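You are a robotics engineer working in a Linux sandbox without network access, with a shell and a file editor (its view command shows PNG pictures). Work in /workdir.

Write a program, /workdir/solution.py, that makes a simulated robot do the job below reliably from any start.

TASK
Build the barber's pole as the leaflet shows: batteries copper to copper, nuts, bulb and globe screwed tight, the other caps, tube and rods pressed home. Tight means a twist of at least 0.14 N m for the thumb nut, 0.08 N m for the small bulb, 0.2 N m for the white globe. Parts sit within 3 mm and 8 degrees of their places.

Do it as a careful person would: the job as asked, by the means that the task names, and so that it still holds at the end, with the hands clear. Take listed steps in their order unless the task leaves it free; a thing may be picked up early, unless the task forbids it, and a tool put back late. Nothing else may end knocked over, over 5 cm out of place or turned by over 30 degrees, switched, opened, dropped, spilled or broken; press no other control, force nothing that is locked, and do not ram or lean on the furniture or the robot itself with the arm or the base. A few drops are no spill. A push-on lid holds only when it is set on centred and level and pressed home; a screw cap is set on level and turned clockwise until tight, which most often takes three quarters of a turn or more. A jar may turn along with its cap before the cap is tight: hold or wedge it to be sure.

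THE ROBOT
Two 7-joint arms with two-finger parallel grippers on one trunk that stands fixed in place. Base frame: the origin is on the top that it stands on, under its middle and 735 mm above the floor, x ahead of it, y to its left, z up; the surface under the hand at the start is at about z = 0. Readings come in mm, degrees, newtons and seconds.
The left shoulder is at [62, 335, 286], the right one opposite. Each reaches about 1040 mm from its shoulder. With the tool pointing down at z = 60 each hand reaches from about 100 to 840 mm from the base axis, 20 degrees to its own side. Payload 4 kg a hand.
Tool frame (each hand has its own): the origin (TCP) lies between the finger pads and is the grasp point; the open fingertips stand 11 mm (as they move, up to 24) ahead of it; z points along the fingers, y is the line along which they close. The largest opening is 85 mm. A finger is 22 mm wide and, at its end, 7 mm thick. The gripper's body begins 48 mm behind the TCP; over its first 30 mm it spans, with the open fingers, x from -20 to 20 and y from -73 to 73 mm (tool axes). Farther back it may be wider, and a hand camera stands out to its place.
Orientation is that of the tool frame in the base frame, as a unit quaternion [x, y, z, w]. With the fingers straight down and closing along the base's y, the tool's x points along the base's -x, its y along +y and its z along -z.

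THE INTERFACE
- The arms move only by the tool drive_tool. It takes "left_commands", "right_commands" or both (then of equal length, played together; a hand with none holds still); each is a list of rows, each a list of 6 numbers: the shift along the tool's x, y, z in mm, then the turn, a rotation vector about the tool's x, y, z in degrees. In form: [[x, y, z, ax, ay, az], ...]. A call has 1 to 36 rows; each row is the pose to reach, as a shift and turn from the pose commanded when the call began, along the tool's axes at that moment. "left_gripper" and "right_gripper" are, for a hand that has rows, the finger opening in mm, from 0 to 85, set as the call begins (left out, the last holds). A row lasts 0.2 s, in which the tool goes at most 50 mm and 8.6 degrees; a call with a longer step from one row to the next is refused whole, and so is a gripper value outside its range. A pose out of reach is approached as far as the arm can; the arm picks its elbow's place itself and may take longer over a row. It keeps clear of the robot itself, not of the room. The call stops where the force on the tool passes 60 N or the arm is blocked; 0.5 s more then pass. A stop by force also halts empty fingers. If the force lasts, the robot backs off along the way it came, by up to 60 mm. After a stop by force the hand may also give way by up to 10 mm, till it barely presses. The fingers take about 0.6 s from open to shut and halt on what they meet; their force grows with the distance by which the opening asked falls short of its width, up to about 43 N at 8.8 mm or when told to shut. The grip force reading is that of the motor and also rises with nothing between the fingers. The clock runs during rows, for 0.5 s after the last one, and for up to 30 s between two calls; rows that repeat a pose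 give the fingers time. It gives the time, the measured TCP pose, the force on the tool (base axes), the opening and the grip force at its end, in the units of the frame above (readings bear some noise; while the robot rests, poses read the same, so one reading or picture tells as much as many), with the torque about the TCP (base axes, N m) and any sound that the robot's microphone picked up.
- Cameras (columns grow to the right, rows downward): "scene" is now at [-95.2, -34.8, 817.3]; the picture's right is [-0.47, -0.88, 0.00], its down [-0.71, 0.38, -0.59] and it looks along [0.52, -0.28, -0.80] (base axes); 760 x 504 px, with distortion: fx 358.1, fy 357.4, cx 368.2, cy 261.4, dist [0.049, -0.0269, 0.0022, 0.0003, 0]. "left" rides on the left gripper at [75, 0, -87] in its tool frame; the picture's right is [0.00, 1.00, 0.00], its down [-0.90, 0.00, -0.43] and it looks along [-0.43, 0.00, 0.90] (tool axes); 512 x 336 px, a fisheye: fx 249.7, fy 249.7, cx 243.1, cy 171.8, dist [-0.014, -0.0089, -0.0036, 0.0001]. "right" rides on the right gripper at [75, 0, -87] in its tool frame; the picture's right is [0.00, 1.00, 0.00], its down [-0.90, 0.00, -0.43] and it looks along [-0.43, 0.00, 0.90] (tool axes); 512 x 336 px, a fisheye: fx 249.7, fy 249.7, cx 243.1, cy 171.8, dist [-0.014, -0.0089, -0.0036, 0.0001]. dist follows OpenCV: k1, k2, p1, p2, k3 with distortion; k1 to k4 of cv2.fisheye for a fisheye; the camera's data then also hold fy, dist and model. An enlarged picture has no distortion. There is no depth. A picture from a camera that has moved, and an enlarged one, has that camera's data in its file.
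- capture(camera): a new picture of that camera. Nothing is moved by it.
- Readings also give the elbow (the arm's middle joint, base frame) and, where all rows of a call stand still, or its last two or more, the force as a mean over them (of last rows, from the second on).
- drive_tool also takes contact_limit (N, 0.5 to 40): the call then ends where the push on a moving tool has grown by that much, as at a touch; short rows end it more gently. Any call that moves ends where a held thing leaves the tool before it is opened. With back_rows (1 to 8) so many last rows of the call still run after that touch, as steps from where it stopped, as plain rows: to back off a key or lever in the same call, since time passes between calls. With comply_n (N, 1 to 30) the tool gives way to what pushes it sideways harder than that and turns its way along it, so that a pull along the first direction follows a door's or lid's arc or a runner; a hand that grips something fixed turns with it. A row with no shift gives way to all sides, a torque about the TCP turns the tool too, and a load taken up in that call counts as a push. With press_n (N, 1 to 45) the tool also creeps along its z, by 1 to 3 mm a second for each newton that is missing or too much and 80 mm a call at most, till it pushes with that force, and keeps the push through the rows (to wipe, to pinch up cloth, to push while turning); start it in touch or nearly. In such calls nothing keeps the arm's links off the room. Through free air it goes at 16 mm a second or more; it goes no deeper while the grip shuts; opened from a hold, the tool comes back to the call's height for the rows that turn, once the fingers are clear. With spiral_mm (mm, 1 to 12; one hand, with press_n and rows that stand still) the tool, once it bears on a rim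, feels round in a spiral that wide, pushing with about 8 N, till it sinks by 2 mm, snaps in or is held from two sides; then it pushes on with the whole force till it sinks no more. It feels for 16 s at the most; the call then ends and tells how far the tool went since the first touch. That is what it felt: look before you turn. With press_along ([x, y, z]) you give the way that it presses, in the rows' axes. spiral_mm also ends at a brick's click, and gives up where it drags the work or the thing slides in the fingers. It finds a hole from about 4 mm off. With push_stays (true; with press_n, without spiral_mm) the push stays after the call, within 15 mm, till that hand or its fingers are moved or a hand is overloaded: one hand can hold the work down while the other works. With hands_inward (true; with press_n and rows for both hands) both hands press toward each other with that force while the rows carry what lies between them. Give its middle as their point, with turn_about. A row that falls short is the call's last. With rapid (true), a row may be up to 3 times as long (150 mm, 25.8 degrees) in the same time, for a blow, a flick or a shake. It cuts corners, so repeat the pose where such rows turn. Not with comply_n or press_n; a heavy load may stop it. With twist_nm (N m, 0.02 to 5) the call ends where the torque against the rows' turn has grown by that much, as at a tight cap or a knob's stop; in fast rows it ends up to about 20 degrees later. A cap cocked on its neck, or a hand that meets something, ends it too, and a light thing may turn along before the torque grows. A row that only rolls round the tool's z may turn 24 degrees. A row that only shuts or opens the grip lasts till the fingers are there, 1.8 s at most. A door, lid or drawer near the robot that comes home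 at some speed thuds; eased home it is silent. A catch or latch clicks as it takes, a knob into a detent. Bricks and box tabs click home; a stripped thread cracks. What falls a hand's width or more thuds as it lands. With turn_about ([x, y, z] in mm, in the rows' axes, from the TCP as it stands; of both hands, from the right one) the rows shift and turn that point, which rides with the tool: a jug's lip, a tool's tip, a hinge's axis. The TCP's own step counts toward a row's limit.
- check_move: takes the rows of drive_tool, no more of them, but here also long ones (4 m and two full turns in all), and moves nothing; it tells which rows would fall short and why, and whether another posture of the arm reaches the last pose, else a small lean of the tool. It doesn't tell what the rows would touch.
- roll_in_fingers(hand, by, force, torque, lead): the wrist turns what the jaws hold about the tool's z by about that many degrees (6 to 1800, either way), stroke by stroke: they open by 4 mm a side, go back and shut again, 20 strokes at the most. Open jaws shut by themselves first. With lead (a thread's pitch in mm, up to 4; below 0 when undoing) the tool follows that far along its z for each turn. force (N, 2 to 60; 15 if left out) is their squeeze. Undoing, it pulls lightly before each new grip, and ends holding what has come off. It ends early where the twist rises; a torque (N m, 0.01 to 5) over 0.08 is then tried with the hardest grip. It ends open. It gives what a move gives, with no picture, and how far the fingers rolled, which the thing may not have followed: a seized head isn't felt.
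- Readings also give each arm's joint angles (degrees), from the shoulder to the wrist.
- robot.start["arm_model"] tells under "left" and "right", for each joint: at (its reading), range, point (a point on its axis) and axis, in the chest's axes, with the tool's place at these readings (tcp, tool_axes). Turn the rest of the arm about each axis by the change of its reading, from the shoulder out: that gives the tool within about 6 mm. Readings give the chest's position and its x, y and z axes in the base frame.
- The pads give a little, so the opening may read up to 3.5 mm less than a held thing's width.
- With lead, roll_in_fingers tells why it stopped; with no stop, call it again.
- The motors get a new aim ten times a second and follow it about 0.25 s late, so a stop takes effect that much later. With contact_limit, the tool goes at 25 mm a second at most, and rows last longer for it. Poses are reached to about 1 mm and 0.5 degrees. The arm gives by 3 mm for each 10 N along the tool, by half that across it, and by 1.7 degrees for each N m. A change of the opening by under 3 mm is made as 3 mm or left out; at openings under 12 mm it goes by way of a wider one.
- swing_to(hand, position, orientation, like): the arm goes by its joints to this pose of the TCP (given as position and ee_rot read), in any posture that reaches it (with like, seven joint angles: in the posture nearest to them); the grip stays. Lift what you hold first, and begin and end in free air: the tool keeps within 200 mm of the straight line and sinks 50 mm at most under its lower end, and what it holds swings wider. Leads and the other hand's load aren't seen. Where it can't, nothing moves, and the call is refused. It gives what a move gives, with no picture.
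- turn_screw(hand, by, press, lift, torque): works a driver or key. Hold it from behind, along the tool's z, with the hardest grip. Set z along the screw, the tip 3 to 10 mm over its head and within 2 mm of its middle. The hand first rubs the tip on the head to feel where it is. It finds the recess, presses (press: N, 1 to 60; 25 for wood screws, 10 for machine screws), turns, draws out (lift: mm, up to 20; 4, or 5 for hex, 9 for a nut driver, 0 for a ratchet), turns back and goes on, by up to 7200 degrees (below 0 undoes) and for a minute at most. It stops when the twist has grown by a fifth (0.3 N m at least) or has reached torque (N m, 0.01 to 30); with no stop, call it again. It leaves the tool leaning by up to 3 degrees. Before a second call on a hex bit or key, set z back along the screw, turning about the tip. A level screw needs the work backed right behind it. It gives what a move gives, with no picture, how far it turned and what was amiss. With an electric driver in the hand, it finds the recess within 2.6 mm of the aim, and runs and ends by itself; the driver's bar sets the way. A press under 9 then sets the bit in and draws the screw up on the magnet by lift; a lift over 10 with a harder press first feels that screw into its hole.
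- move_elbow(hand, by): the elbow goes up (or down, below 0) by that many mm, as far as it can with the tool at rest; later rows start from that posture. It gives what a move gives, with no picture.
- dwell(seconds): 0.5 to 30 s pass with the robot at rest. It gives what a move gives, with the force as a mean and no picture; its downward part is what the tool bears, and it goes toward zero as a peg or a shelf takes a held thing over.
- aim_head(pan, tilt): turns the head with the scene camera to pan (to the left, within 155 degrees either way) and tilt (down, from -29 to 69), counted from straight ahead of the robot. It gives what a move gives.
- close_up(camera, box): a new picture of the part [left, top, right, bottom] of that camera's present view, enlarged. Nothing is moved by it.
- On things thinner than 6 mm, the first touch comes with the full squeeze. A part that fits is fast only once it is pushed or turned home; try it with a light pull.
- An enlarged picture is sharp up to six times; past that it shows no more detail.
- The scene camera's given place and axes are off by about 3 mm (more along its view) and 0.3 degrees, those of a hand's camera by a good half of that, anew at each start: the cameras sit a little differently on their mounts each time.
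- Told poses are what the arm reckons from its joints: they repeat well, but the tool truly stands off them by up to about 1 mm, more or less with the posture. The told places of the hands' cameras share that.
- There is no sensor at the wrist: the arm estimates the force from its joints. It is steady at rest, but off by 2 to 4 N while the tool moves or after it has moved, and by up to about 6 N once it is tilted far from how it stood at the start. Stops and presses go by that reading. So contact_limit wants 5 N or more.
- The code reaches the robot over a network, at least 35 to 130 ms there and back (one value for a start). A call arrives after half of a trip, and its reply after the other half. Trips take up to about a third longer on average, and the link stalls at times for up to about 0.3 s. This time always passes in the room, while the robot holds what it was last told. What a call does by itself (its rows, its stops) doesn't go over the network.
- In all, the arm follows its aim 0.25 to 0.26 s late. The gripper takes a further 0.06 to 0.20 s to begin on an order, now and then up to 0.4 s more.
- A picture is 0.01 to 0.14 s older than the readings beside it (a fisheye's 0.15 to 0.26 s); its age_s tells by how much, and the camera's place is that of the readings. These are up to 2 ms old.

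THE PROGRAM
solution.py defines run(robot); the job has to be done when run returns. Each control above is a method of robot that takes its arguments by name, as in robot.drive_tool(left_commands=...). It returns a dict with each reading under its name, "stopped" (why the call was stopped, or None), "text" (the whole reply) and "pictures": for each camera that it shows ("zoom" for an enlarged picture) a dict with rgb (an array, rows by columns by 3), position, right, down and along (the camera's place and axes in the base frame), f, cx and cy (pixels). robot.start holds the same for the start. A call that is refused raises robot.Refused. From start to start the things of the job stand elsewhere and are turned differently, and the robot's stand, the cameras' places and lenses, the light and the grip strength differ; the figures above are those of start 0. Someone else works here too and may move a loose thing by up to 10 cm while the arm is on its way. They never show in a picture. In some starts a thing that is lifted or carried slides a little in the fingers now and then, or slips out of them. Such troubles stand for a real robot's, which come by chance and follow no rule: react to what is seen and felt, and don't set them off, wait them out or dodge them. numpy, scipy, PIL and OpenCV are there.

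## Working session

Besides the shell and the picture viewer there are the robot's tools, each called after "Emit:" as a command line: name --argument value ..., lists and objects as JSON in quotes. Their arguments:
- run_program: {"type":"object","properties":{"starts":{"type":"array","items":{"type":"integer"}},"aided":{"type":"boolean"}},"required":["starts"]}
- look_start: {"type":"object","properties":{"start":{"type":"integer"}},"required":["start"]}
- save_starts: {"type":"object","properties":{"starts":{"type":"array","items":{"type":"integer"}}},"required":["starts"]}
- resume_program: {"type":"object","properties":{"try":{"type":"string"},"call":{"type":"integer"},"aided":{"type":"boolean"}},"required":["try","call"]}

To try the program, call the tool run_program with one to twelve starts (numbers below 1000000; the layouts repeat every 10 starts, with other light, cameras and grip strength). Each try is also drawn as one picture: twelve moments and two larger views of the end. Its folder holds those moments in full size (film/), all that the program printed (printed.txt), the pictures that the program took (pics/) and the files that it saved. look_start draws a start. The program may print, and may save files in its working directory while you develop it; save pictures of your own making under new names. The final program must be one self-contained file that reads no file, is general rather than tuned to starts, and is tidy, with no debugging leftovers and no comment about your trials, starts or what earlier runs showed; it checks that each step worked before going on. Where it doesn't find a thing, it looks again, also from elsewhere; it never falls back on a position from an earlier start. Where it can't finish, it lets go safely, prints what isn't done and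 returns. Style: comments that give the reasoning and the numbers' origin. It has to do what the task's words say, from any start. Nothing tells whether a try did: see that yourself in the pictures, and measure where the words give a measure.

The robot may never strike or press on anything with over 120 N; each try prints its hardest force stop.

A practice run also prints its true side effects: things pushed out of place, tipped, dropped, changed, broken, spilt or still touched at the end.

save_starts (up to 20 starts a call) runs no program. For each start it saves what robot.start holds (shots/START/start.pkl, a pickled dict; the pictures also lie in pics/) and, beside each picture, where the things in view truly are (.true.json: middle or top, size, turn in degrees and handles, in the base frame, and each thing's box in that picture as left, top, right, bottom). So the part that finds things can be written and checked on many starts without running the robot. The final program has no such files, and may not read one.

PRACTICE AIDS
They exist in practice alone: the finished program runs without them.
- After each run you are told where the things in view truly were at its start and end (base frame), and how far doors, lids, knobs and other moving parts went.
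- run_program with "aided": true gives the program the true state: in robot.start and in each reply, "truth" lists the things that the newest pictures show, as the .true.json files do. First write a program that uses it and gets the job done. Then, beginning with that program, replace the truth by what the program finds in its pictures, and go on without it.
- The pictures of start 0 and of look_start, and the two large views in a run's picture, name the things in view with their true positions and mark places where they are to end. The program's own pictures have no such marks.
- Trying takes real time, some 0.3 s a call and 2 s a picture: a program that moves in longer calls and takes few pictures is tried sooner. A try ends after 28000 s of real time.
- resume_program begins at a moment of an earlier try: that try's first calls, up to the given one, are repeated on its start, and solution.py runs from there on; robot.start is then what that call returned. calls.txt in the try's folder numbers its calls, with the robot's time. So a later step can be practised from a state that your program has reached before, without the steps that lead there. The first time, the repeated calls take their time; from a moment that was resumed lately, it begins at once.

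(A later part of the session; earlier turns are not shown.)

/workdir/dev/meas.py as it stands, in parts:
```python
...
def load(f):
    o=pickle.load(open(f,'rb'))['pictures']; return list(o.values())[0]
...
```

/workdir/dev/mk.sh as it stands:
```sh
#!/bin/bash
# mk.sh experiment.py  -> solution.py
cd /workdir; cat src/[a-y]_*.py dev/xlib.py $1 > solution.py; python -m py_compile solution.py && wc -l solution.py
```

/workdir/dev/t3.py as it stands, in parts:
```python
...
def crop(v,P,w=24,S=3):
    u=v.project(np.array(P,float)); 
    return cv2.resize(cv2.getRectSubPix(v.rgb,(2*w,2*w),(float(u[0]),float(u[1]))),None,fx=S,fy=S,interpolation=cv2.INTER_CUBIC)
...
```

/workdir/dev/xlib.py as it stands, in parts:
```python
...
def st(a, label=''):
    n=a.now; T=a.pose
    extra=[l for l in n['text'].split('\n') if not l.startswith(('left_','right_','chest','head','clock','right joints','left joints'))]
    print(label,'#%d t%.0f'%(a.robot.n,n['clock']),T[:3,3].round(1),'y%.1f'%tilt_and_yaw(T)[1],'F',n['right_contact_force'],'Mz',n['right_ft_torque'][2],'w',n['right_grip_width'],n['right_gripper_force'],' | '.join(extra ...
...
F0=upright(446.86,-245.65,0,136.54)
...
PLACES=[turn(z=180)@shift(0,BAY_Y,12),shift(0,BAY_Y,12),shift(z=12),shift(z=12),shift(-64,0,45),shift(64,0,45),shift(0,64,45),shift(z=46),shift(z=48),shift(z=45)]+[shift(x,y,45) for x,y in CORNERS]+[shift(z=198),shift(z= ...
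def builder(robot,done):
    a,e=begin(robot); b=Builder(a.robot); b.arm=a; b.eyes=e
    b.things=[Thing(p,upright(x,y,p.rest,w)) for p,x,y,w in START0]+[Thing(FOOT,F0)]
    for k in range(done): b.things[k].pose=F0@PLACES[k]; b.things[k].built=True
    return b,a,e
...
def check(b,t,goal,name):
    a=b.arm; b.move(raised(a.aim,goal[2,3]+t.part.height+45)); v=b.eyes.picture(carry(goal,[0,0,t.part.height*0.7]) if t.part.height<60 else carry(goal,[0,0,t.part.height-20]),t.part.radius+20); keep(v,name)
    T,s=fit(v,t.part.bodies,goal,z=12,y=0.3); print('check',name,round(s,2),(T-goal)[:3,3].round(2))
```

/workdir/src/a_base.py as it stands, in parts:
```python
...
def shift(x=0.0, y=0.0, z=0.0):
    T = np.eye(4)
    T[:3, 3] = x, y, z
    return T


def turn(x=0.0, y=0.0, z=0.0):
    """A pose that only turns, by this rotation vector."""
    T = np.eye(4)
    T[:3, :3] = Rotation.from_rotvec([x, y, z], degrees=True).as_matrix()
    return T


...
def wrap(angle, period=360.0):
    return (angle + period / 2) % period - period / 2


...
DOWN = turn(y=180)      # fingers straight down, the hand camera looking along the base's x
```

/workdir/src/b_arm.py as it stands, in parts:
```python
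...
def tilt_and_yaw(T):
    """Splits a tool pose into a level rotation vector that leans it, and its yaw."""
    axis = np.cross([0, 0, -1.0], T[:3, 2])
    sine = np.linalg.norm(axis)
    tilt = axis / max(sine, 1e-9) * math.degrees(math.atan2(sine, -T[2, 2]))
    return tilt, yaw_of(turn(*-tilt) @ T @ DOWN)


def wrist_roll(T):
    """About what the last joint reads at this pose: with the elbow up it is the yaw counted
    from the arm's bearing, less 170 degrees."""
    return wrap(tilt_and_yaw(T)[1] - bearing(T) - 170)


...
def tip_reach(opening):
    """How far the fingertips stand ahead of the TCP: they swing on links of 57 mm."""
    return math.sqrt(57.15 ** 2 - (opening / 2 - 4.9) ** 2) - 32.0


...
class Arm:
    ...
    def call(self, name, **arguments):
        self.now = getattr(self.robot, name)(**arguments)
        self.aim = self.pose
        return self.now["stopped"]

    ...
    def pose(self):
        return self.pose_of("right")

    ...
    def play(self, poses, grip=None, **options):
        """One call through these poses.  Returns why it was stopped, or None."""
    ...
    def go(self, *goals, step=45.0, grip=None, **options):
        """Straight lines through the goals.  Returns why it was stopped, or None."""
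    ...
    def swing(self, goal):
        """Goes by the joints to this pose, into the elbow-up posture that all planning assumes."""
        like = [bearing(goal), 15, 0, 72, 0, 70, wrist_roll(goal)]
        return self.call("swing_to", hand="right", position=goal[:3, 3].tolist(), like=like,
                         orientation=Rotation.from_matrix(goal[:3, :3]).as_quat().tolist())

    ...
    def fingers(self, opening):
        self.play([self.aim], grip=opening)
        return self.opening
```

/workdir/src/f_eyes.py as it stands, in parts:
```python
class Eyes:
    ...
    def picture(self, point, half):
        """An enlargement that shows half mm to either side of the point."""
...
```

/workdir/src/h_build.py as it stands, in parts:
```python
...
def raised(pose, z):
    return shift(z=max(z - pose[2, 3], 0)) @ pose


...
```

View /workdir/pics/m.png

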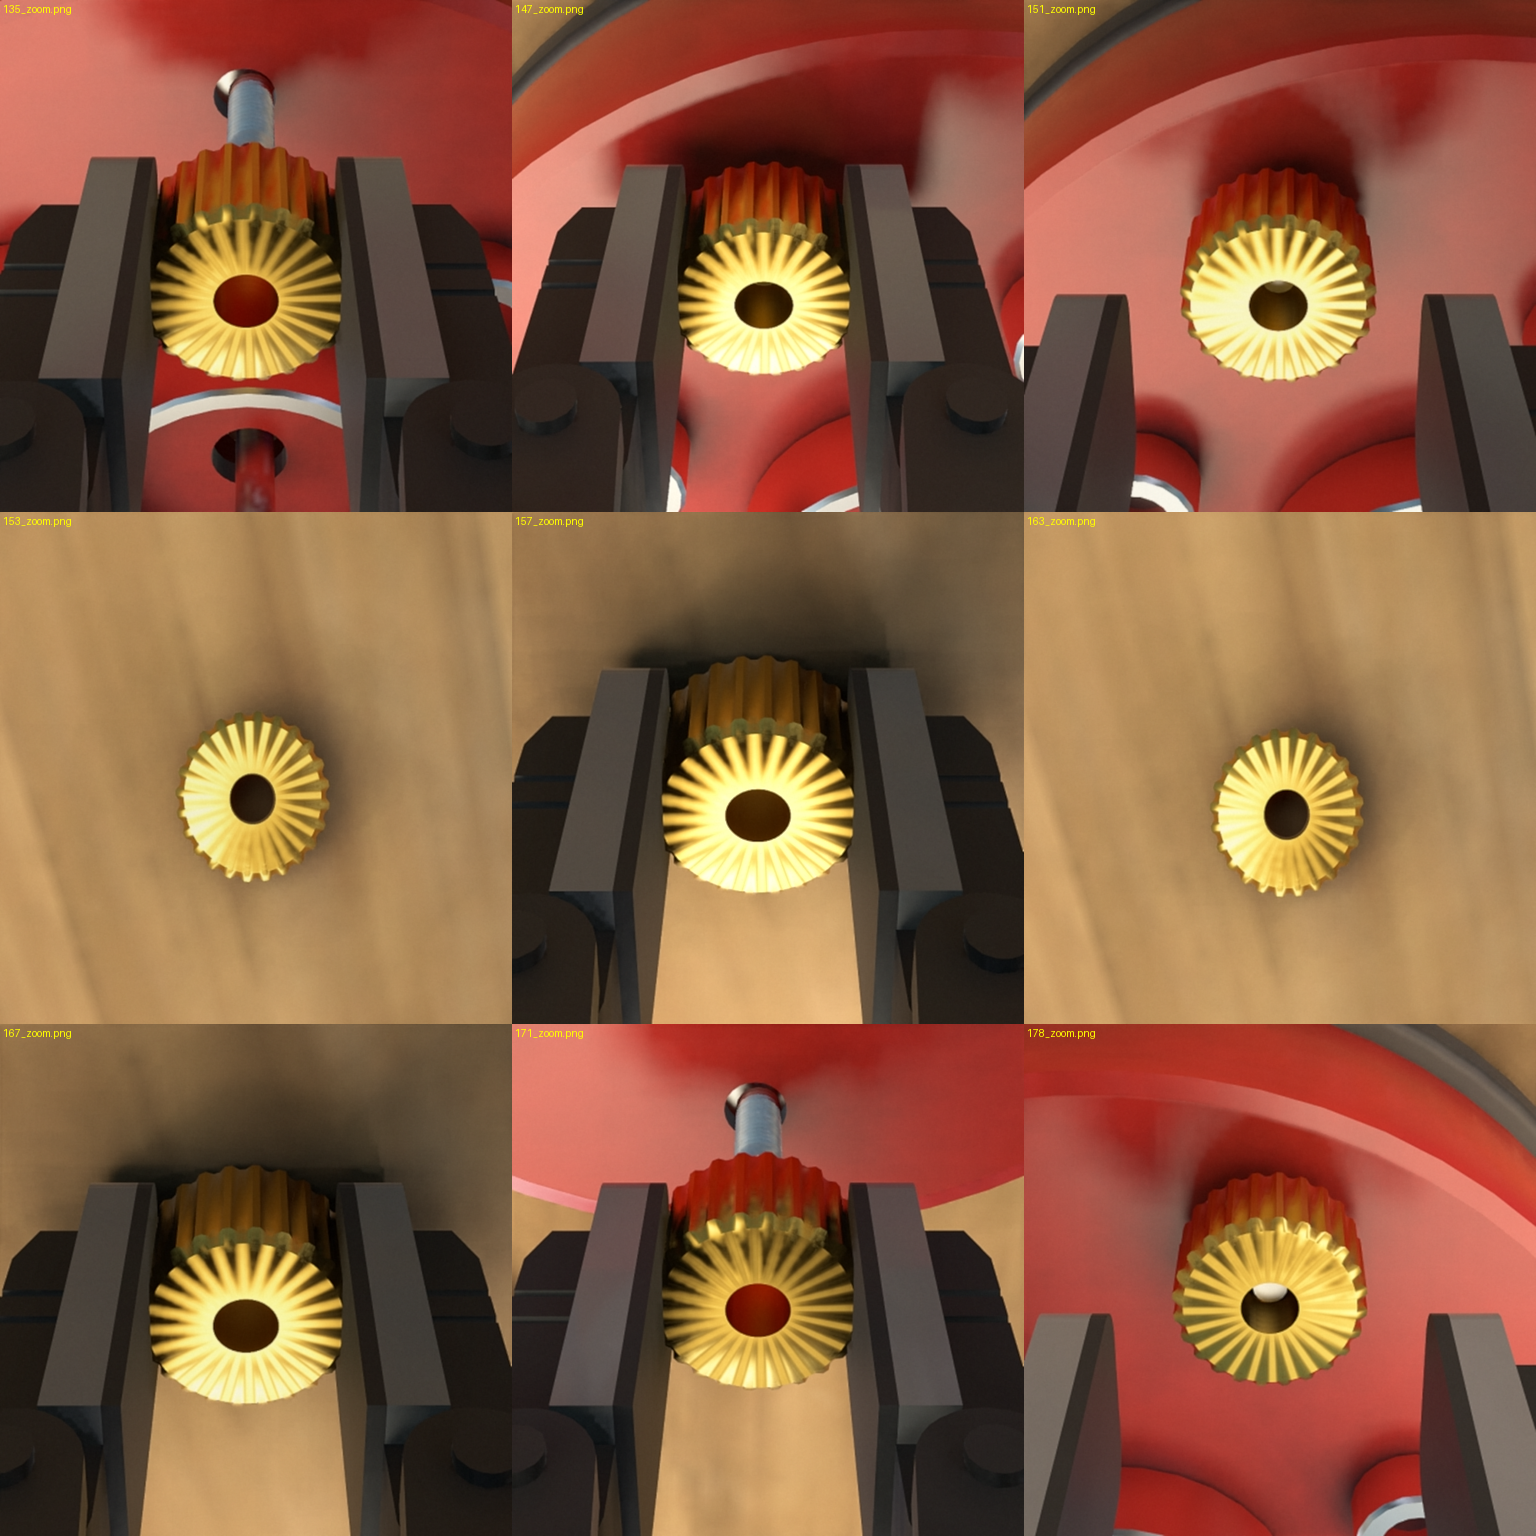

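View /workdir/runs/018_start0/film.png

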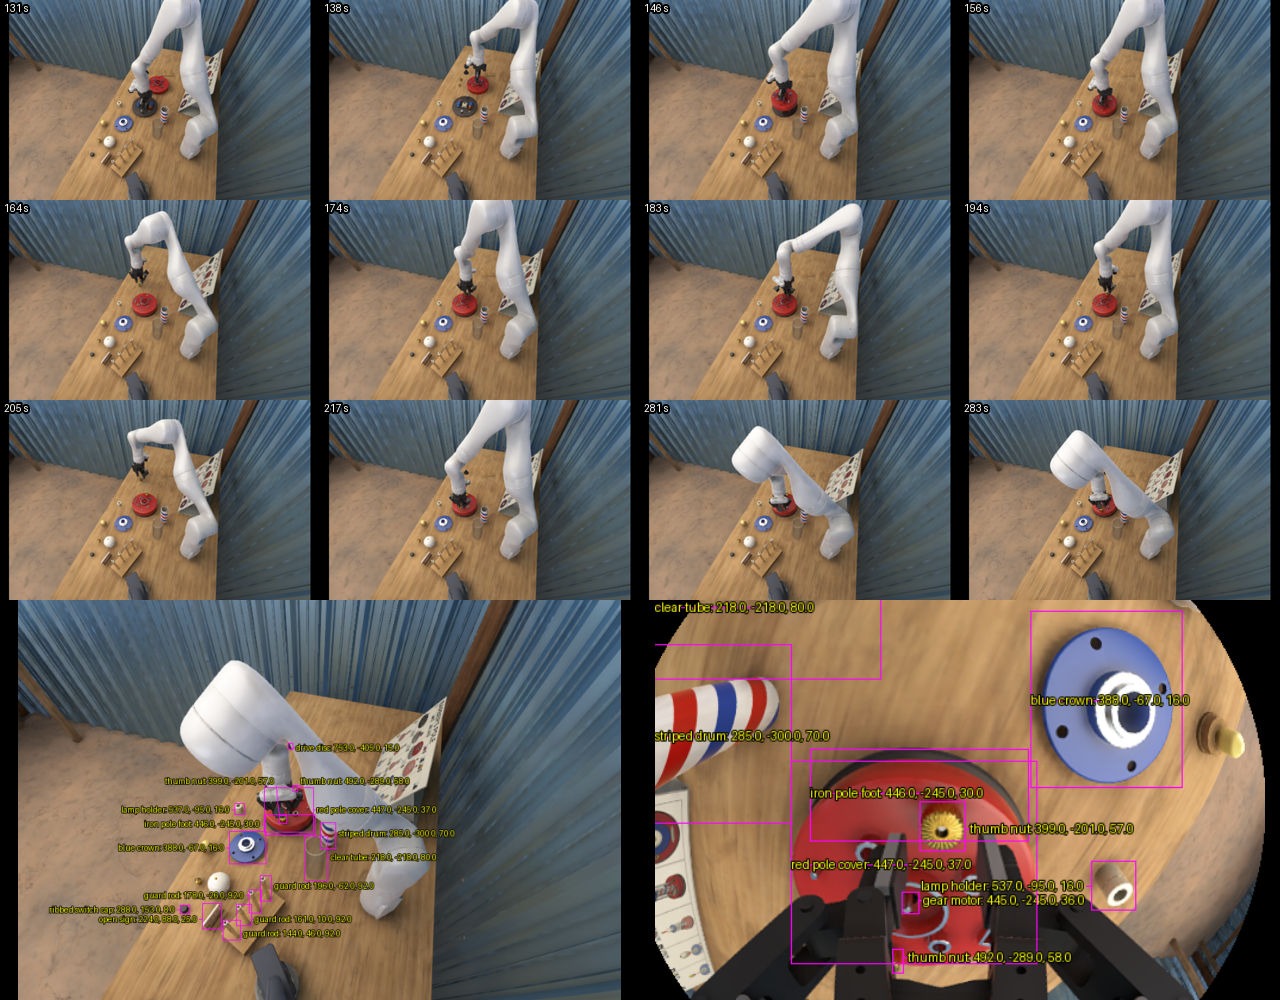

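```bash
cd /workdir && ls shots/0 shots/0/pics runs/018_start0/film; python - <<'E'
import json,glob
d=json.load(open(glob.glob('shots/0/pics/*scene.true.json')[0]))
print(type(d), d.keys() if isinstance(d,dict) else len(d))
for t in (d if isinstance(d,list) else d.get('things',[])): print(json.dumps(t)[:260])
E
```

```text
runs/018_start0/film:
00_131s.png
01_138s.png
02_146s.png
03_156s.png
04_164s.png
05_174s.png
06_183s.png
07_194s.png
08_205s.png
09_217s.png
10_281s.png
11_283s.png

shots/0:
pics
start.pkl

shots/0/pics:
000_left.json
000_left.png
000_left.true.json
000_right.json
000_right.png
000_right.true.json
000_scene.json
000_scene.png
000_scene.true.json
<class 'dict'> dict_keys(['time_s', 'things'])
{"name": "iron pole foot", "centre": [446.0, -245.0, 30.0], "size": [176.0, 176.0, 59.0], "yaw": 137.0, "tilt": 0, "foot_top_z": [0.0, 59.0], "box": [311, 237, 375, 296]}
{"name": "gear motor", "centre": [654.0, -217.0, 24.0], "size": [40.0, 34.0, 48.0], "yaw": 118.0, "tilt": 0, "foot_top_z": [0.0, 48.0], "box": [297, 212, 313, 229]}
{"name": "round battery", "centre": [654.0, -576.0, 19.0], "size": [50.0, 26.0, 26.0], "yaw": 149.0, "tilt": 4, "foot_top_z": [5.0, 33.0], "box": [402, 173, 410, 188]}
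{"name": "round battery", "centre": [681.0, -531.0, 19.0], "size": [50.0, 26.0, 26.0], "yaw": 149.0, "tilt": 4, "foot_top_z": [5.0, 33.0], "box": [386, 172, 394, 188]}
{"name": "red pole cover", "centre": [573.0, -418.0, 23.0], "size": [170.0, 170.0, 46.0], "yaw": 144.0, "tilt": 0, "foot_top_z": [0.0, 47.0], "box": [347, 191, 404, 238]}
{"name": "striped drum", "centre": [285.0, -300.0, 70.0], "size": [43.0, 41.0, 140.0], "yaw": 158.0, "tilt": 0, "foot_top_z": [0.0, 140.0], "box": [381, 267, 402, 313]}
{"name": "open sign", "centre": [224.0, 88.0, 25.0], "size": [60.0, 5.0, 40.0], "yaw": 123.0, "tilt": 0, "foot_top_z": [5.0, 46.0], "box": [232, 382, 256, 414]}
{"name": "thumb nut", "centre": [642.0, -294.0, 7.0], "size": [22.0, 22.0, 14.0], "yaw": 116.0, "tilt": 0, "foot_top_z": [0.0, 14.0], "box": [326, 212, 333, 219]}
{"name": "thumb nut", "centre": [694.0, -329.0, 7.0], "size": [22.0, 22.0, 14.0], "yaw": 99.0, "tilt": 0, "foot_top_z": [0.0, 14.0], "box": [329, 197, 337, 205]}
{"name": "ribbed switch cap", "centre": [288.0, 153.0, 8.0], "size": [20.0, 20.0, 16.0], "yaw": 136.0, "tilt": 0, "foot_top_z": [0.0, 16.0], "box": [204, 384, 216, 395]}
{"name": "drive disc", "centre": [753.0, -405.0, 15.0], "size": [43.0, 41.0, 30.0], "yaw": 135.0, "tilt": 0, "foot_top_z": [0.0, 30.0], "box": [340, 176, 352, 188]}
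{"name": "clear tube", "centre": [218.0, -218.0, 80.0], "size": [59.0, 59.0, 160.0], "yaw": 130.0, "tilt": 0, "foot_top_z": [0.0, 160.0], "box": [361, 297, 390, 352]}
{"name": "guard rod", "centre": [196.0, -62.0, 92.0], "size": [10.0, 10.0, 172.0], "yaw": 116.0, "tilt": 0, "foot_top_z": [6.0, 178.0], "box": [305, 347, 319, 379]}
{"name": "guard rod", "centre": [178.0, -26.0, 92.0], "size": [10.0, 10.0, 172.0], "yaw": 116.0, "tilt": 0, "foot_top_z": [6.0, 178.0], "box": [291, 365, 306, 394]}
{"name": "guard rod", "centre": [161.0, 10.0, 92.0], "size": [10.0, 10.0, 172.0], "yaw": 116.0, "tilt": 0, "foot_top_z": [6.0, 178.0], "box": [275, 383, 294, 410]}
{"name": "guard rod", "centre": [144.0, 46.0, 92.0], "size": [10.0, 10.0, 172.0], "yaw": 116.0, "tilt": 0, "foot_top_z": [6.0, 178.0], "box": [258, 403, 280, 428]}
```

```bash
cd /workdir && tail -n 2 runs/018_start0/calls.txt && cat >> dev/xlib.py <<'E'
def tru(a,name,near=None):
    ts=[t for t in a.now.get('truth',[]) if name in t['name']]
    if near is not None: ts=sorted(ts,key=lambda t:np.hypot(t['centre'][0]-near[0,3],t['centre'][1]-near[1,3]))[:1]
    return [(t['centre'],t['yaw'],t['tilt'],t['foot_top_z']) for t in ts]
def at_roll(T,roll):
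    return T@turn(z=wrap(wrist_roll(T)-roll))
E
cat > x/e8.py <<'E'
def run(robot):
    b,a,e=builder(robot,6)
    a.go(raised(a.aim,200)); 
    goal=F0@PLACES[5]; G=at_roll(goal@shift(z=6.0)@DOWN@shift(z=-tip_reach(20.5)),130)
    a.swing(raised(G,200)); print(a.now['right_joint angles'])
    a.go(raised(G,110),grip=30); a.go(G,step=8); a.fingers(0); st(a,'shut'); e.picture(goal[:3,3]+[0,0,10],30)
    print([t for t in a.now.get('truth',[]) if 'nut' in t['name'] or 'cover' in t['name']])
    total=0
    for k in range(26):
        if wrist_roll(a.pose)<-120:
            a.fingers(29); a.go(G@turn(z=120)); a.go(G); a.fingers(0); st(a,'regrip')
        a.play([a.aim@shift(z=0.04*i)@turn(z=10*i) for i in (1,2,3)]); total+=30
        n=a.now; print(total,'z%.1f'%a.pose[2,3],'F',n['right_contact_force'],'Mz',n['right_ft_torque'][2],n['right_grip_width'],tru(a,'nut',goal),tru(a,'foot')[0][1] if tru(a,'foot') else '',n['stopped'],[l for l in n['text'].split('\n') if 'sound' in l or 'heard' in l])
    a.fingers(30); t=b.things[5]; check(b,t,goal,'nut2')
    goal=F0@PLACES[4]; G=at_roll(goal@shift(z=7.5)@DOWN@shift(z=-tip_reach(20.5)),100)
    a.go(raised(G,120)); a.go(G,step=8)
    for k in range(3):
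        a.call('roll_in_fingers',hand='right',by=1080,force=15,torque=0.25,lead=1.7); st(a,'roll'); print(a.now['right_joint angles'],tru(a,'nut',goal))
        if a.now['stopped']: break
    check(b,b.things[4],goal,'nut1')
E
dev/mk.sh x/e8.py
```

```text
141 282.5 s drive_tool
142 282.6 s close_up
1034 solution.py
```

Emit:
resume_program --try "018_start0" --call 142 --aided true

```text
start 0: the program ran to its end; ended at 464 s after 51 calls; force stops 0; side effects: none; picture: runs/019_start0/film.png
truly, at the start (base frame, mm): iron pole foot middle [446.0, -245.0, 30.0], turned 137.0 degrees; gear motor middle [654.0, -217.0, 24.0], turned 118.0 degrees; round battery middle [654.0, -576.0, 19.0], turned 149.0 degrees; round battery middle [681.0, -531.0, 19.0], turned 149.0 degrees; red pole cover middle [573.0, -418.0, 23.0], turned 144.0 degrees; striped drum middle [285.0, -300.0, 70.0], turned 158.0 degrees; open sign middle [224.0, 88.0, 25.0], turned 123.0 degrees; thumb nut middle [642.0, -294.0, 7.0], turned 116.0 degrees; thumb nut middle [694.0, -329.0, 7.0], turned 99.0 degrees; ribbed switch cap middle [288.0, 153.0, 8.0], turned 136.0 degrees; drive disc middle [753.0, -405.0, 15.0], turned 135.0 degrees; clear tube middle [218.0, -218.0, 80.0], turned 130.0 degrees; guard rod middle [196.0, -62.0, 92.0], turned 116.0 degrees; guard rod middle [178.0, -26.0, 92.0], turned 116.0 degrees; guard rod middle [161.0, 10.0, 92.0], turned 116.0 degrees; guard rod middle [144.0, 46.0, 92.0], turned 116.0 degrees
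truly, at the end (base frame, mm): iron pole foot middle [444.0, -246.0, 30.0], turned 138.0 degrees; gear motor middle [444.0, -246.0, 36.0], turned 139.0 degrees; red pole cover middle [445.0, -246.0, 37.0], turned 138.0 degrees; striped drum middle [285.0, -300.0, 70.0], turned 158.0 degrees; open sign middle [224.0, 88.0, 25.0], turned 123.0 degrees; thumb nut middle [492.0, -289.0, 53.0], turned 93.0 degrees; thumb nut middle [118.0, -105.0, 10.0], turned 162.0 degrees; ribbed switch cap middle [288.0, 153.0, 8.0], turned 136.0 degrees; clear tube middle [217.0, -216.0, 80.0], turned 134.0 degrees; guard rod middle [196.0, -62.0, 92.0], turned 116.0 degrees; guard rod middle [178.0, -26.0, 92.0], turned 116.0 degrees; guard rod middle [161.0, 10.0, 92.0], turned 116.0 degrees; guard rod middle [144.0, 46.0, 92.0], turned 116.0 degrees; blue crown middle [388.0, -67.0, 16.0], turned 138.0 degrees; lamp holder middle [537.0, -95.0, 16.0], turned 115.0 degrees; small bulb middle [441.0, 43.0, 26.0], turned 130.0 degrees
 -132.0, 0, [51.0, 65.0])] 138.0 None []
360 z74.8 F [-2.4, -5.7, 2.3] Mz 0.2 5.6 [([492.0, -289.0, 58.0], -132.0, 0, [51.0, 65.0])] 138.0 None []
390 z74.6 F [-1.6, -2.1, -0.1] Mz 0.06 5.6 [([492.0, -289.0, 58.0], -132.0, 0, [51.0, 65.0])] 138.0 None []
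420 z74.6 F [0.8, -6.6, 1.1] Mz 0.22 5.6 [([492.0, -289.0, 58.0], -132.0, 0, [51.0, 65.0])] 138.0 None []
450 z74.8 F [-2.2, -8.3, 2.7] Mz 0.05 5.6 [([492.0, -289.0, 58.0], -132.0, 0, [51.0, 65.0])] 138.0 None []
480 z74.8 F [-3.1, -10.1, 4.6] Mz 0.2 5.6 [([492.0, -289.0, 58.0], -132.0, 0, [51.0, 65.0])] 138.0 None []
510 z74.9 F [-6.3, -8.5, 4.2] Mz 0.08 5.6 [([492.0, -289.0, 58.0], -132.0, 0, [51.0, 65.0])] 138.0 None []
540 z74.7 F [-6.5, -4.5, 5.2] Mz 0.14 5.6 [([492.0, -289.0, 58.0], -132.0, 0, [51.0, 65.0])] 138.0 None []
regrip #32 t286 [ 398.  -205.1   75.1] y-38.8 F [-2.3, -6.3, 0.4] Mz 0.14 w 5.6 42.0 
570 z75.1 F [-5.5, -7.0, 2.5] Mz 0.11 5.6 [([492.0, -289.0, 58.0], -133.0, 0, [51.0, 65.0])] 138.0 None []
600 z75.0 F [-6.8, -3.4, 0.7] Mz 0.01 5.6 [([492.0, -289.0, 58.0], -133.0, 0, [51.0, 65.0])] 138.0 None []
630 z75.0 F [-3.0, -2.9, 1.2] Mz 0.16 5.6 [([492.0, -289.0, 58.0], -133.0, 0, [51.0, 65.0])] 138.0 None []
660 z75.2 F [-0.6, -4.5, 1.6] Mz 0.0 5.6 [([492.0, -289.0, 58.0], -133.0, 0, [51.0, 65.0])] 138.0 None []
690 z75.1 F [-0.4, -7.3, 1.5] Mz 0.12 5.6 [([492.0, -288.0, 58.0], -133.0, 0, [51.0, 65.0])] 138.0 None []
720 z75.1 F [-1.0, -12.0, 2.6] Mz 0.09 5.6 [([492.0, -288.0, 58.0], -133.0, 0, [51.0, 65.0])] 138.0 None []
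750 z75.2 F [-5.5, -10.2, 3.1] Mz 0.02 5.6 [([492.0, -288.0, 58.0], -133.0, 0, [51.0, 65.0])] 138.0 None []
780 z75.1 F [-6.2, -7.8, 4.8] Mz 0.14 5.6 [([492.0, -288.0, 58.0], -133.0, 0, [51.0, 65.0])] 138.0 None []
check nut2 0.12 [0.44 0.47 5.27]
roll #47 t370 [ 492.4 -289.1   75.9] y-24.5 F [0.9, 0.4, 0.0] Mz 0.1 w 32.9 0.1 fingers rolled: 1020.0 | strokes: 6
[41.4, 45.6, 56.8, 108.7, -48.2, 53.2, -165.5] [([492.0, -288.0, 55.0], -74.0, 0, [48.0, 62.0])]
roll #48 t440 [ 491.4 -289.    73.8] y-24.6 F [0.4, -1.0, 3.2] Mz 0.15 w 32.9 0.0 fingers rolled: 900.0 | strokes: 6
[41.9, 45.6, 56.5, 109.3, -48.0, 51.9, -166.0] [([492.0, -289.0, 53.0], 105.0, 0, [46.0, 60.0])]
roll #49 t463 [ 491.2 -289.2   73.9] y160.5 F [-0.4, -2.0, 0.1] Mz 0.16 w 33.2 0.1 fingers rolled: 45.0 | strokes: 2 | stopped: the twist at the wrist rose to the torque asked for
[9.8, 34.6, 6.5, 107.9, -5.7, 37.4, -19.3] [([492.0, -289.0, 53.0], 93.0, 0, [46.0, 60.0])]
check nut1 0.51 [-0.19 -0.2   0.14]
```

```bash
cd /workdir && head -n 6 runs/019_start0/printed.txt | cut -c1-500; sed -n '140,152p' runs/019_start0/calls.txt; ls runs/019_start0/film runs/019_start0/pics | tr '\n' ' '
```

```text
[-7.3, 18.6, -35.5, 109.7, 13.1, 55.7, 107.2]
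shut #5 t242 [ 396.5 -205.4   75. ] y-38.6 F [-3.6, -7.0, 3.5] Mz 0.1 w 5.6 41.7 
[{'name': 'red pole cover', 'centre': [445.0, -247.0, 37.0], 'size': [170.0, 170.0, 46.0], 'yaw': 139.0, 'tilt': 0, 'foot_top_z': [14.0, 60.0]}, {'name': 'thumb nut', 'centre': [492.0, -289.0, 58.0], 'size': [22.0, 22.0, 14.0], 'yaw': -132.0, 'tilt': 0, 'foot_top_z': [51.0, 65.0]}, {'name': 'thumb nut', 'centre': [118.0, -105.0, 10.0], 'size': [22.0, 22.0, 14.0], 'yaw': 162.0, 'tilt': 90, 'foot_top_z': [-4.0, 25.0]}]
30 z75.0 F [-5.2, -2.5, 1.6] Mz 0.1 5.6 [([492.0, -289.0, 58.0], -132.0, 0, [51.0, 65.0])] 139.0 None []
60 z75.0 F [-6.2, -2.2, 1.6] Mz 0.15 5.6 [([492.0, -289.0, 58.0], -132.0, 0, [51.0, 65.0])] 139.0 None []
90 z75.0 F [-3.0, -2.5, 1.3] Mz -0.06 5.6 [([492.0, -289.0, 58.0], -132.0, 0, [51.0, 65.0])] 139.0 None []
140 225.5 s roll_in_fingers
141 226.5 s drive_tool
142 226.6 s close_up
143 227.8 s drive_tool
144 237.6 s swing_to
145 239.2 s drive_tool
146 240.9 s drive_tool
147 242.1 s drive_tool
148 242.2 s close_up
149 243.5 s drive_tool
150 244.6 s drive_tool
151 245.8 s drive_tool
152 247.0 s drive_tool
runs/019_start0/film: 00_159s.png 01_167s.png 02_188s.png 03_199s.png 04_209s.png 05_238s.png 06_251s.png 07_281s.png 08_297s.png 09_370s.png 10_464s.png 11_464s.png  runs/019_start0/pics: 179_zoom.json 179_zoom.png 186_zoom.json 186_zoom.png 227_zoom.json 227_zoom.png 238_zoom.json 238_zoom.png 
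```

View /workdir/runs/019_start0/film.png

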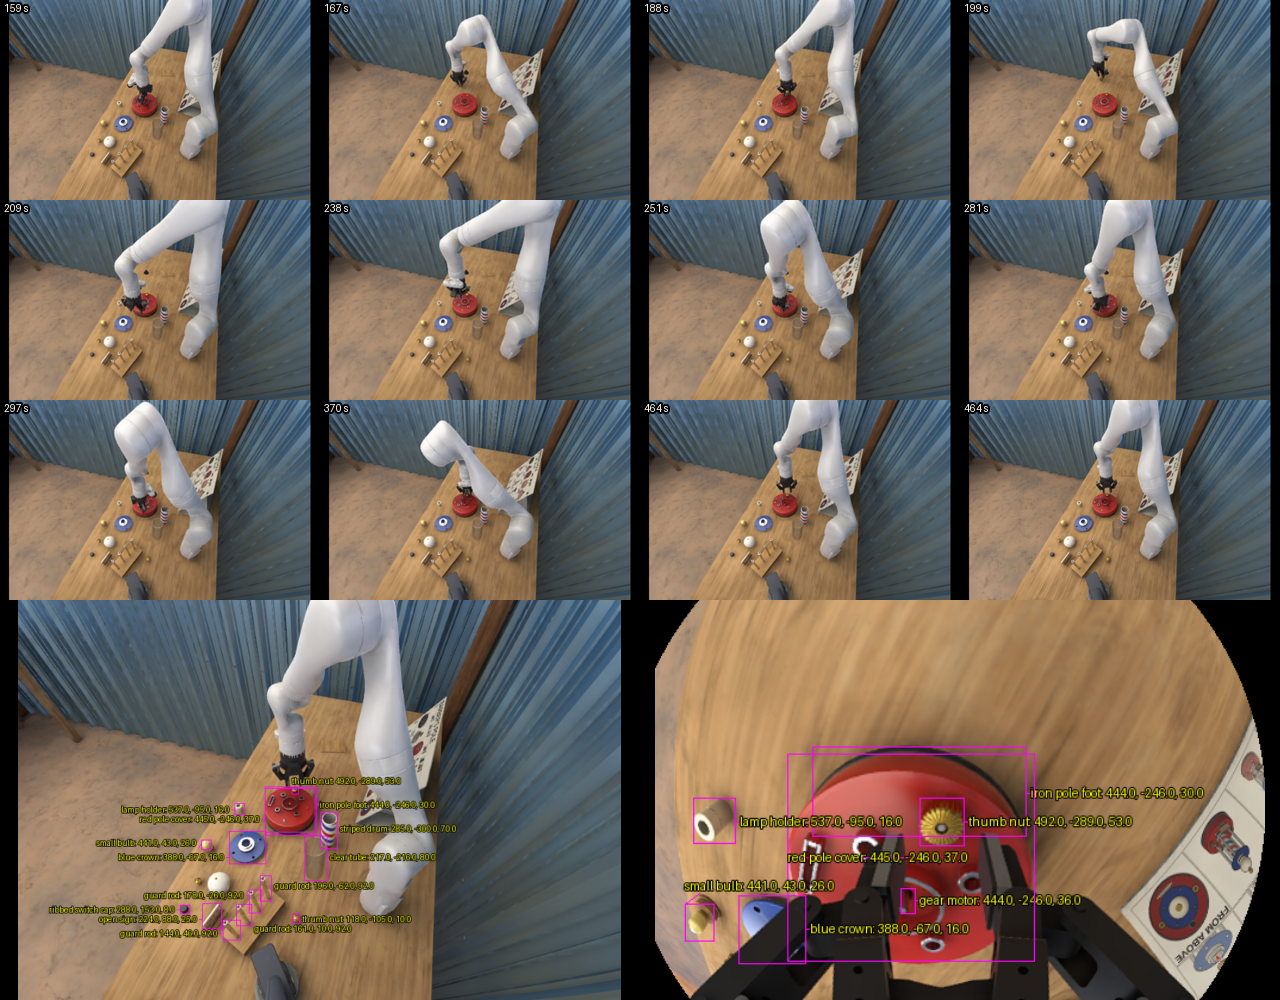

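```bash
cd /workdir && python - <<'E'
from PIL import Image
import glob
fs=sorted(glob.glob('runs/019_start0/film/*'))[2:6]
ims=[Image.open(f).convert('RGB') for f in fs]
print(ims[0].size)
W=Image.new('RGB',(1200,900))
for i,im in enumerate(ims):
    w,h=im.size
    W.paste(im.crop((int(w*.28),int(h*.33),int(w*.68),int(h*.88))).resize((600,450),Image.LANCZOS),((i%2)*600,(i//2)*450))
W.save('pics/m.png')
E
sed -n '120,141p' runs/019_start0/calls.txt | tr '\n' ';'; echo; sed -n '120,141p' runs/018_start0/calls.txt | tr '\n' ';'
```

```text
(640, 400)
120 196.6 s close_up;121 198.7 s drive_tool;122 200.6 s drive_tool;123 201.8 s drive_tool;124 201.8 s close_up;125 202.9 s drive_tool;126 206.2 s drive_tool;127 207.6 s drive_tool;128 209.4 s drive_tool;129 209.5 s close_up;130 211.8 s drive_tool;131 213.7 s drive_tool;132 214.7 s drive_tool;133 214.8 s close_up;134 215.8 s drive_tool;135 218.3 s drive_tool;136 218.4 s close_up;137 219.3 s drive_tool;138 222.1 s drive_tool;139 223.4 s drive_tool;140 225.5 s roll_in_fingers;141 226.5 s drive_tool;
120 196.6 s close_up;121 198.7 s drive_tool;122 200.6 s drive_tool;123 201.8 s drive_tool;124 201.8 s close_up;125 202.9 s drive_tool;126 203.6 s drive_tool;127 205.1 s drive_tool;128 207.0 s drive_tool;129 207.1 s close_up;130 209.2 s drive_tool;131 211.1 s drive_tool;132 212.1 s drive_tool;133 212.1 s close_up;134 213.2 s drive_tool;135 216.5 s drive_tool;136 216.6 s close_up;137 217.5 s drive_tool;138 218.9 s drive_tool;139 220.3 s drive_tool;140 281.4 s roll_in_fingers;141 282.5 s drive_tool;
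```

View /workdir/pics/m.png

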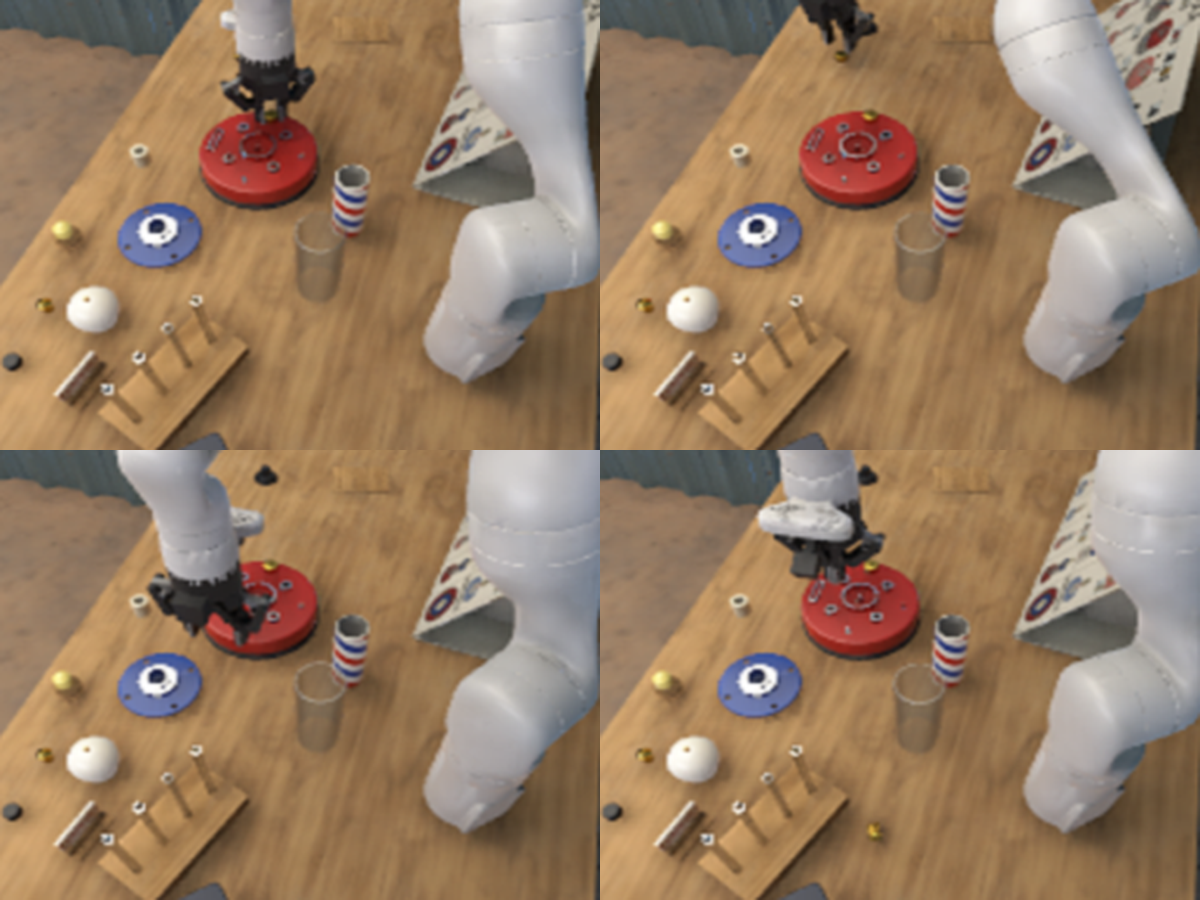

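```bash
cd /workdir && cat >> dev/xlib.py <<'E'
def snd(a): return [l for l in a.now['text'].split('\n') if not l.startswith(('left_','right_','chest','head','clock','right joints','left joints'))]
def roll(a,by,step,pitch=0,**kw):
    n=int(round(abs(by)/step)); a.call('drive_tool',right_commands=[[0,0,pitch*by*i/n/360,0,0,by*i/n] for i in range(1,n+1)],**kw)
E
cat > x/e9.py <<'E'
def run(robot):
    b,a,e=builder(robot,6)
    a.go(raised(a.aim,200)); 
    goal=F0@PLACES[4]; goal[:2,3]=492.6,-289.3
    G=at_roll(goal@shift(z=8)@DOWN@shift(z=-tip_reach(20.5)),120)
    a.swing(raised(G,200))
    a.go(raised(G,110),grip=30); a.go(G,step=8); a.fingers(0); st(a,'shut'); e.picture(goal[:3,3]+[0,0,10],30)
    def show(l): n=a.now; print(l,'t%.0f'%n['clock'],(a.pose-G)[:3,3].round(1),'y%.0f'%tilt_and_yaw(a.pose)[1],'F',np.round(n['right_contact_force']),'Mz',n['right_ft_torque'][2],n['right_grip_width'],[(t[1],t[3][0]) for t in tru(a,'nut',goal)],[t[1] for t in tru(a,'foot')],[s[:60] for s in snd(a)])
    def back(z):
        a.fingers(29); roll(a,wrist_roll(a.pose)-120,24); a.go(shift(z=z)@G); a.fingers(0)
    for k in range(7):
        roll(a,240,24,1,twist_nm=0.3); show('fast'); back(-0.67*(k+1))
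    for k in range(6):
        roll(a,30,10,1,twist_nm=0.3); show('mid')
    back(-5.2)
    for k in range(22):
        roll(a,10,2.5,1); show('slow')
E
dev/mk.sh x/e9.py
```

```text
1034 solution.py
```

Emit:
resume_program --try "018_start0" --call 142 --aided true

```text
start 0: the program crashed; ended at 281 s after 24 calls; force stops 0; side effects: none; picture: runs/020_start0/film.png
truly, at the start (base frame, mm): iron pole foot middle [446.0, -245.0, 30.0], turned 137.0 degrees; gear motor middle [654.0, -217.0, 24.0], turned 118.0 degrees; round battery middle [654.0, -576.0, 19.0], turned 149.0 degrees; round battery middle [681.0, -531.0, 19.0], turned 149.0 degrees; red pole cover middle [573.0, -418.0, 23.0], turned 144.0 degrees; striped drum middle [285.0, -300.0, 70.0], turned 158.0 degrees; open sign middle [224.0, 88.0, 25.0], turned 123.0 degrees; thumb nut middle [642.0, -294.0, 7.0], turned 116.0 degrees; thumb nut middle [694.0, -329.0, 7.0], turned 99.0 degrees; ribbed switch cap middle [288.0, 153.0, 8.0], turned 136.0 degrees; drive disc middle [753.0, -405.0, 15.0], turned 135.0 degrees; clear tube middle [218.0, -218.0, 80.0], turned 130.0 degrees; guard rod middle [196.0, -62.0, 92.0], turned 116.0 degrees; guard rod middle [178.0, -26.0, 92.0], turned 116.0 degrees; guard rod middle [161.0, 10.0, 92.0], turned 116.0 degrees; guard rod middle [144.0, 46.0, 92.0], turned 116.0 degrees
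truly, at the end (base frame, mm): iron pole foot middle [444.0, -247.0, 30.0], turned 139.0 degrees; gear motor middle [443.0, -247.0, 36.0], turned 139.0 degrees; red pole cover middle [445.0, -247.0, 37.0], turned 139.0 degrees; striped drum middle [285.0, -300.0, 70.0], turned 158.0 degrees; open sign middle [224.0, 88.0, 25.0], turned 123.0 degrees; thumb nut middle [492.0, -289.0, 56.0], turned -12.0 degrees; thumb nut middle [118.0, -105.0, 10.0], turned 162.0 degrees; ribbed switch cap middle [288.0, 153.0, 8.0], turned 136.0 degrees; drive disc middle [753.0, -405.0, 15.0], turned 135.0 degrees; clear tube middle [217.0, -216.0, 80.0], turned 134.0 degrees; guard rod middle [196.0, -62.0, 92.0], turned 116.0 degrees; guard rod middle [178.0, -26.0, 92.0], turned 116.0 degrees; guard rod middle [161.0, 10.0, 92.0], turned 116.0 degrees; guard rod middle [144.0, 46.0, 92.0], turned 116.0 degrees; blue crown middle [388.0, -67.0, 16.0], turned 138.0 degrees; lamp holder middle [537.0, -95.0, 16.0], turned 115.0 degrees
shut #5 t241 [ 491.7 -289.6   78.4] y-63.8 F [-1.2, -2.3, 3.2] Mz 0.03 w 20.3 42.4 
fast t246 [-0.9  0.  -0.2] y56 F [-5. -1.  4.] Mz 0.05 20.3 [(-12.0, 51.0)] [139.0] []
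fast t258 [-1.4 -0.2 -1.2] y56 F [-2. -1.  1.] Mz 0.1 21.7 [(111.0, 50.0)] [139.0] []
fast t268 [-0.8  0.  -1.7] y56 F [-5. -1. -0.] Mz 0.17 22.0 [(-130.0, 49.0)] [139.0] []
fast t279 [-0.9 -0.1 -2.2] y56 F [-6.  1.  4.] Mz 0.2 20.3 [(-11.0, 49.0)] [139.0] []
Traceback (most recent call last):
  File "solution.py", line 1029, in run
    roll(a,240,24,1,twist_nm=0.3); show('fast'); back(-0.67*(k+1))
                                                 ~~~~^^^^^^^^^^^^^
  File "solution.py", line 1027, in back
    a.fingers(29); roll(a,wrist_roll(a.pose)-120,24); a.go(shift(z=z)@G); a.fingers(0)
                   ~~~~^^^^^^^^^^^^^^^^^^^^^^^^^^^^^
  File "solution.py", line 1017, in roll
    n=int(round(abs(by)/step)); a.call('drive_tool',right_commands=[[0,0,pitch*by*i/n/360,0,0,by*i/n] for i in range(1,n+1)],**kw)
                                ~~~~~~^^^^^^^^^^^^^^^^^^^^^^^^^^^^^^^^^^^^^^^^^^^^^^^^^^^^^^^^^^^^^^^^^^^^^^^^^^^^^^^^^^^^^^^^^^^^
  File "solution.py", line 145, in call
    self.now = getattr(self.robot, name)(**arguments)
               ~~~~~~~~~~~~~~~~~~~~~~~~~^^^^^^^^^^^^^
  File "solution.py", line 929, in g
    r=f(**kw); s.n+=1; return r
Refused: row 1 steps farther than a row can; nothing moved
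```

```bash
cd /workdir && head -n 16 runs/020_start0/printed.txt | cut -c1-250
```

```text
shut #5 t241 [ 491.7 -289.6   78.4] y-63.8 F [-1.2, -2.3, 3.2] Mz 0.03 w 20.3 42.4 
fast t246 [-0.9  0.  -0.2] y56 F [-5. -1.  4.] Mz 0.05 20.3 [(-12.0, 51.0)] [139.0] []
fast t258 [-1.4 -0.2 -1.2] y56 F [-2. -1.  1.] Mz 0.1 21.7 [(111.0, 50.0)] [139.0] []
fast t268 [-0.8  0.  -1.7] y56 F [-5. -1. -0.] Mz 0.17 22.0 [(-130.0, 49.0)] [139.0] []
fast t279 [-0.9 -0.1 -2.2] y56 F [-6.  1.  4.] Mz 0.2 20.3 [(-11.0, 49.0)] [139.0] []
Traceback (most recent call last):
  File "solution.py", line 1029, in run
    roll(a,240,24,1,twist_nm=0.3); show('fast'); back(-0.67*(k+1))
                                                 ~~~~^^^^^^^^^^^^^
  File "solution.py", line 1027, in back
    a.fingers(29); roll(a,wrist_roll(a.pose)-120,24); a.go(shift(z=z)@G); a.fingers(0)
                   ~~~~^^^^^^^^^^^^^^^^^^^^^^^^^^^^^
```

```bash
cd /workdir && sed -i 's|n=int(round(abs(by)/step)); a.call|n=math.ceil(abs(by)/step-1e-6); a.call|' dev/xlib.py && sed -i 's/goal\[:2,3\]=492.6,-289.3/goal[:2,3]=492.2,-289.3/' x/e9.py && dev/mk.sh x/e9.py
```

```text
1034 solution.py
```

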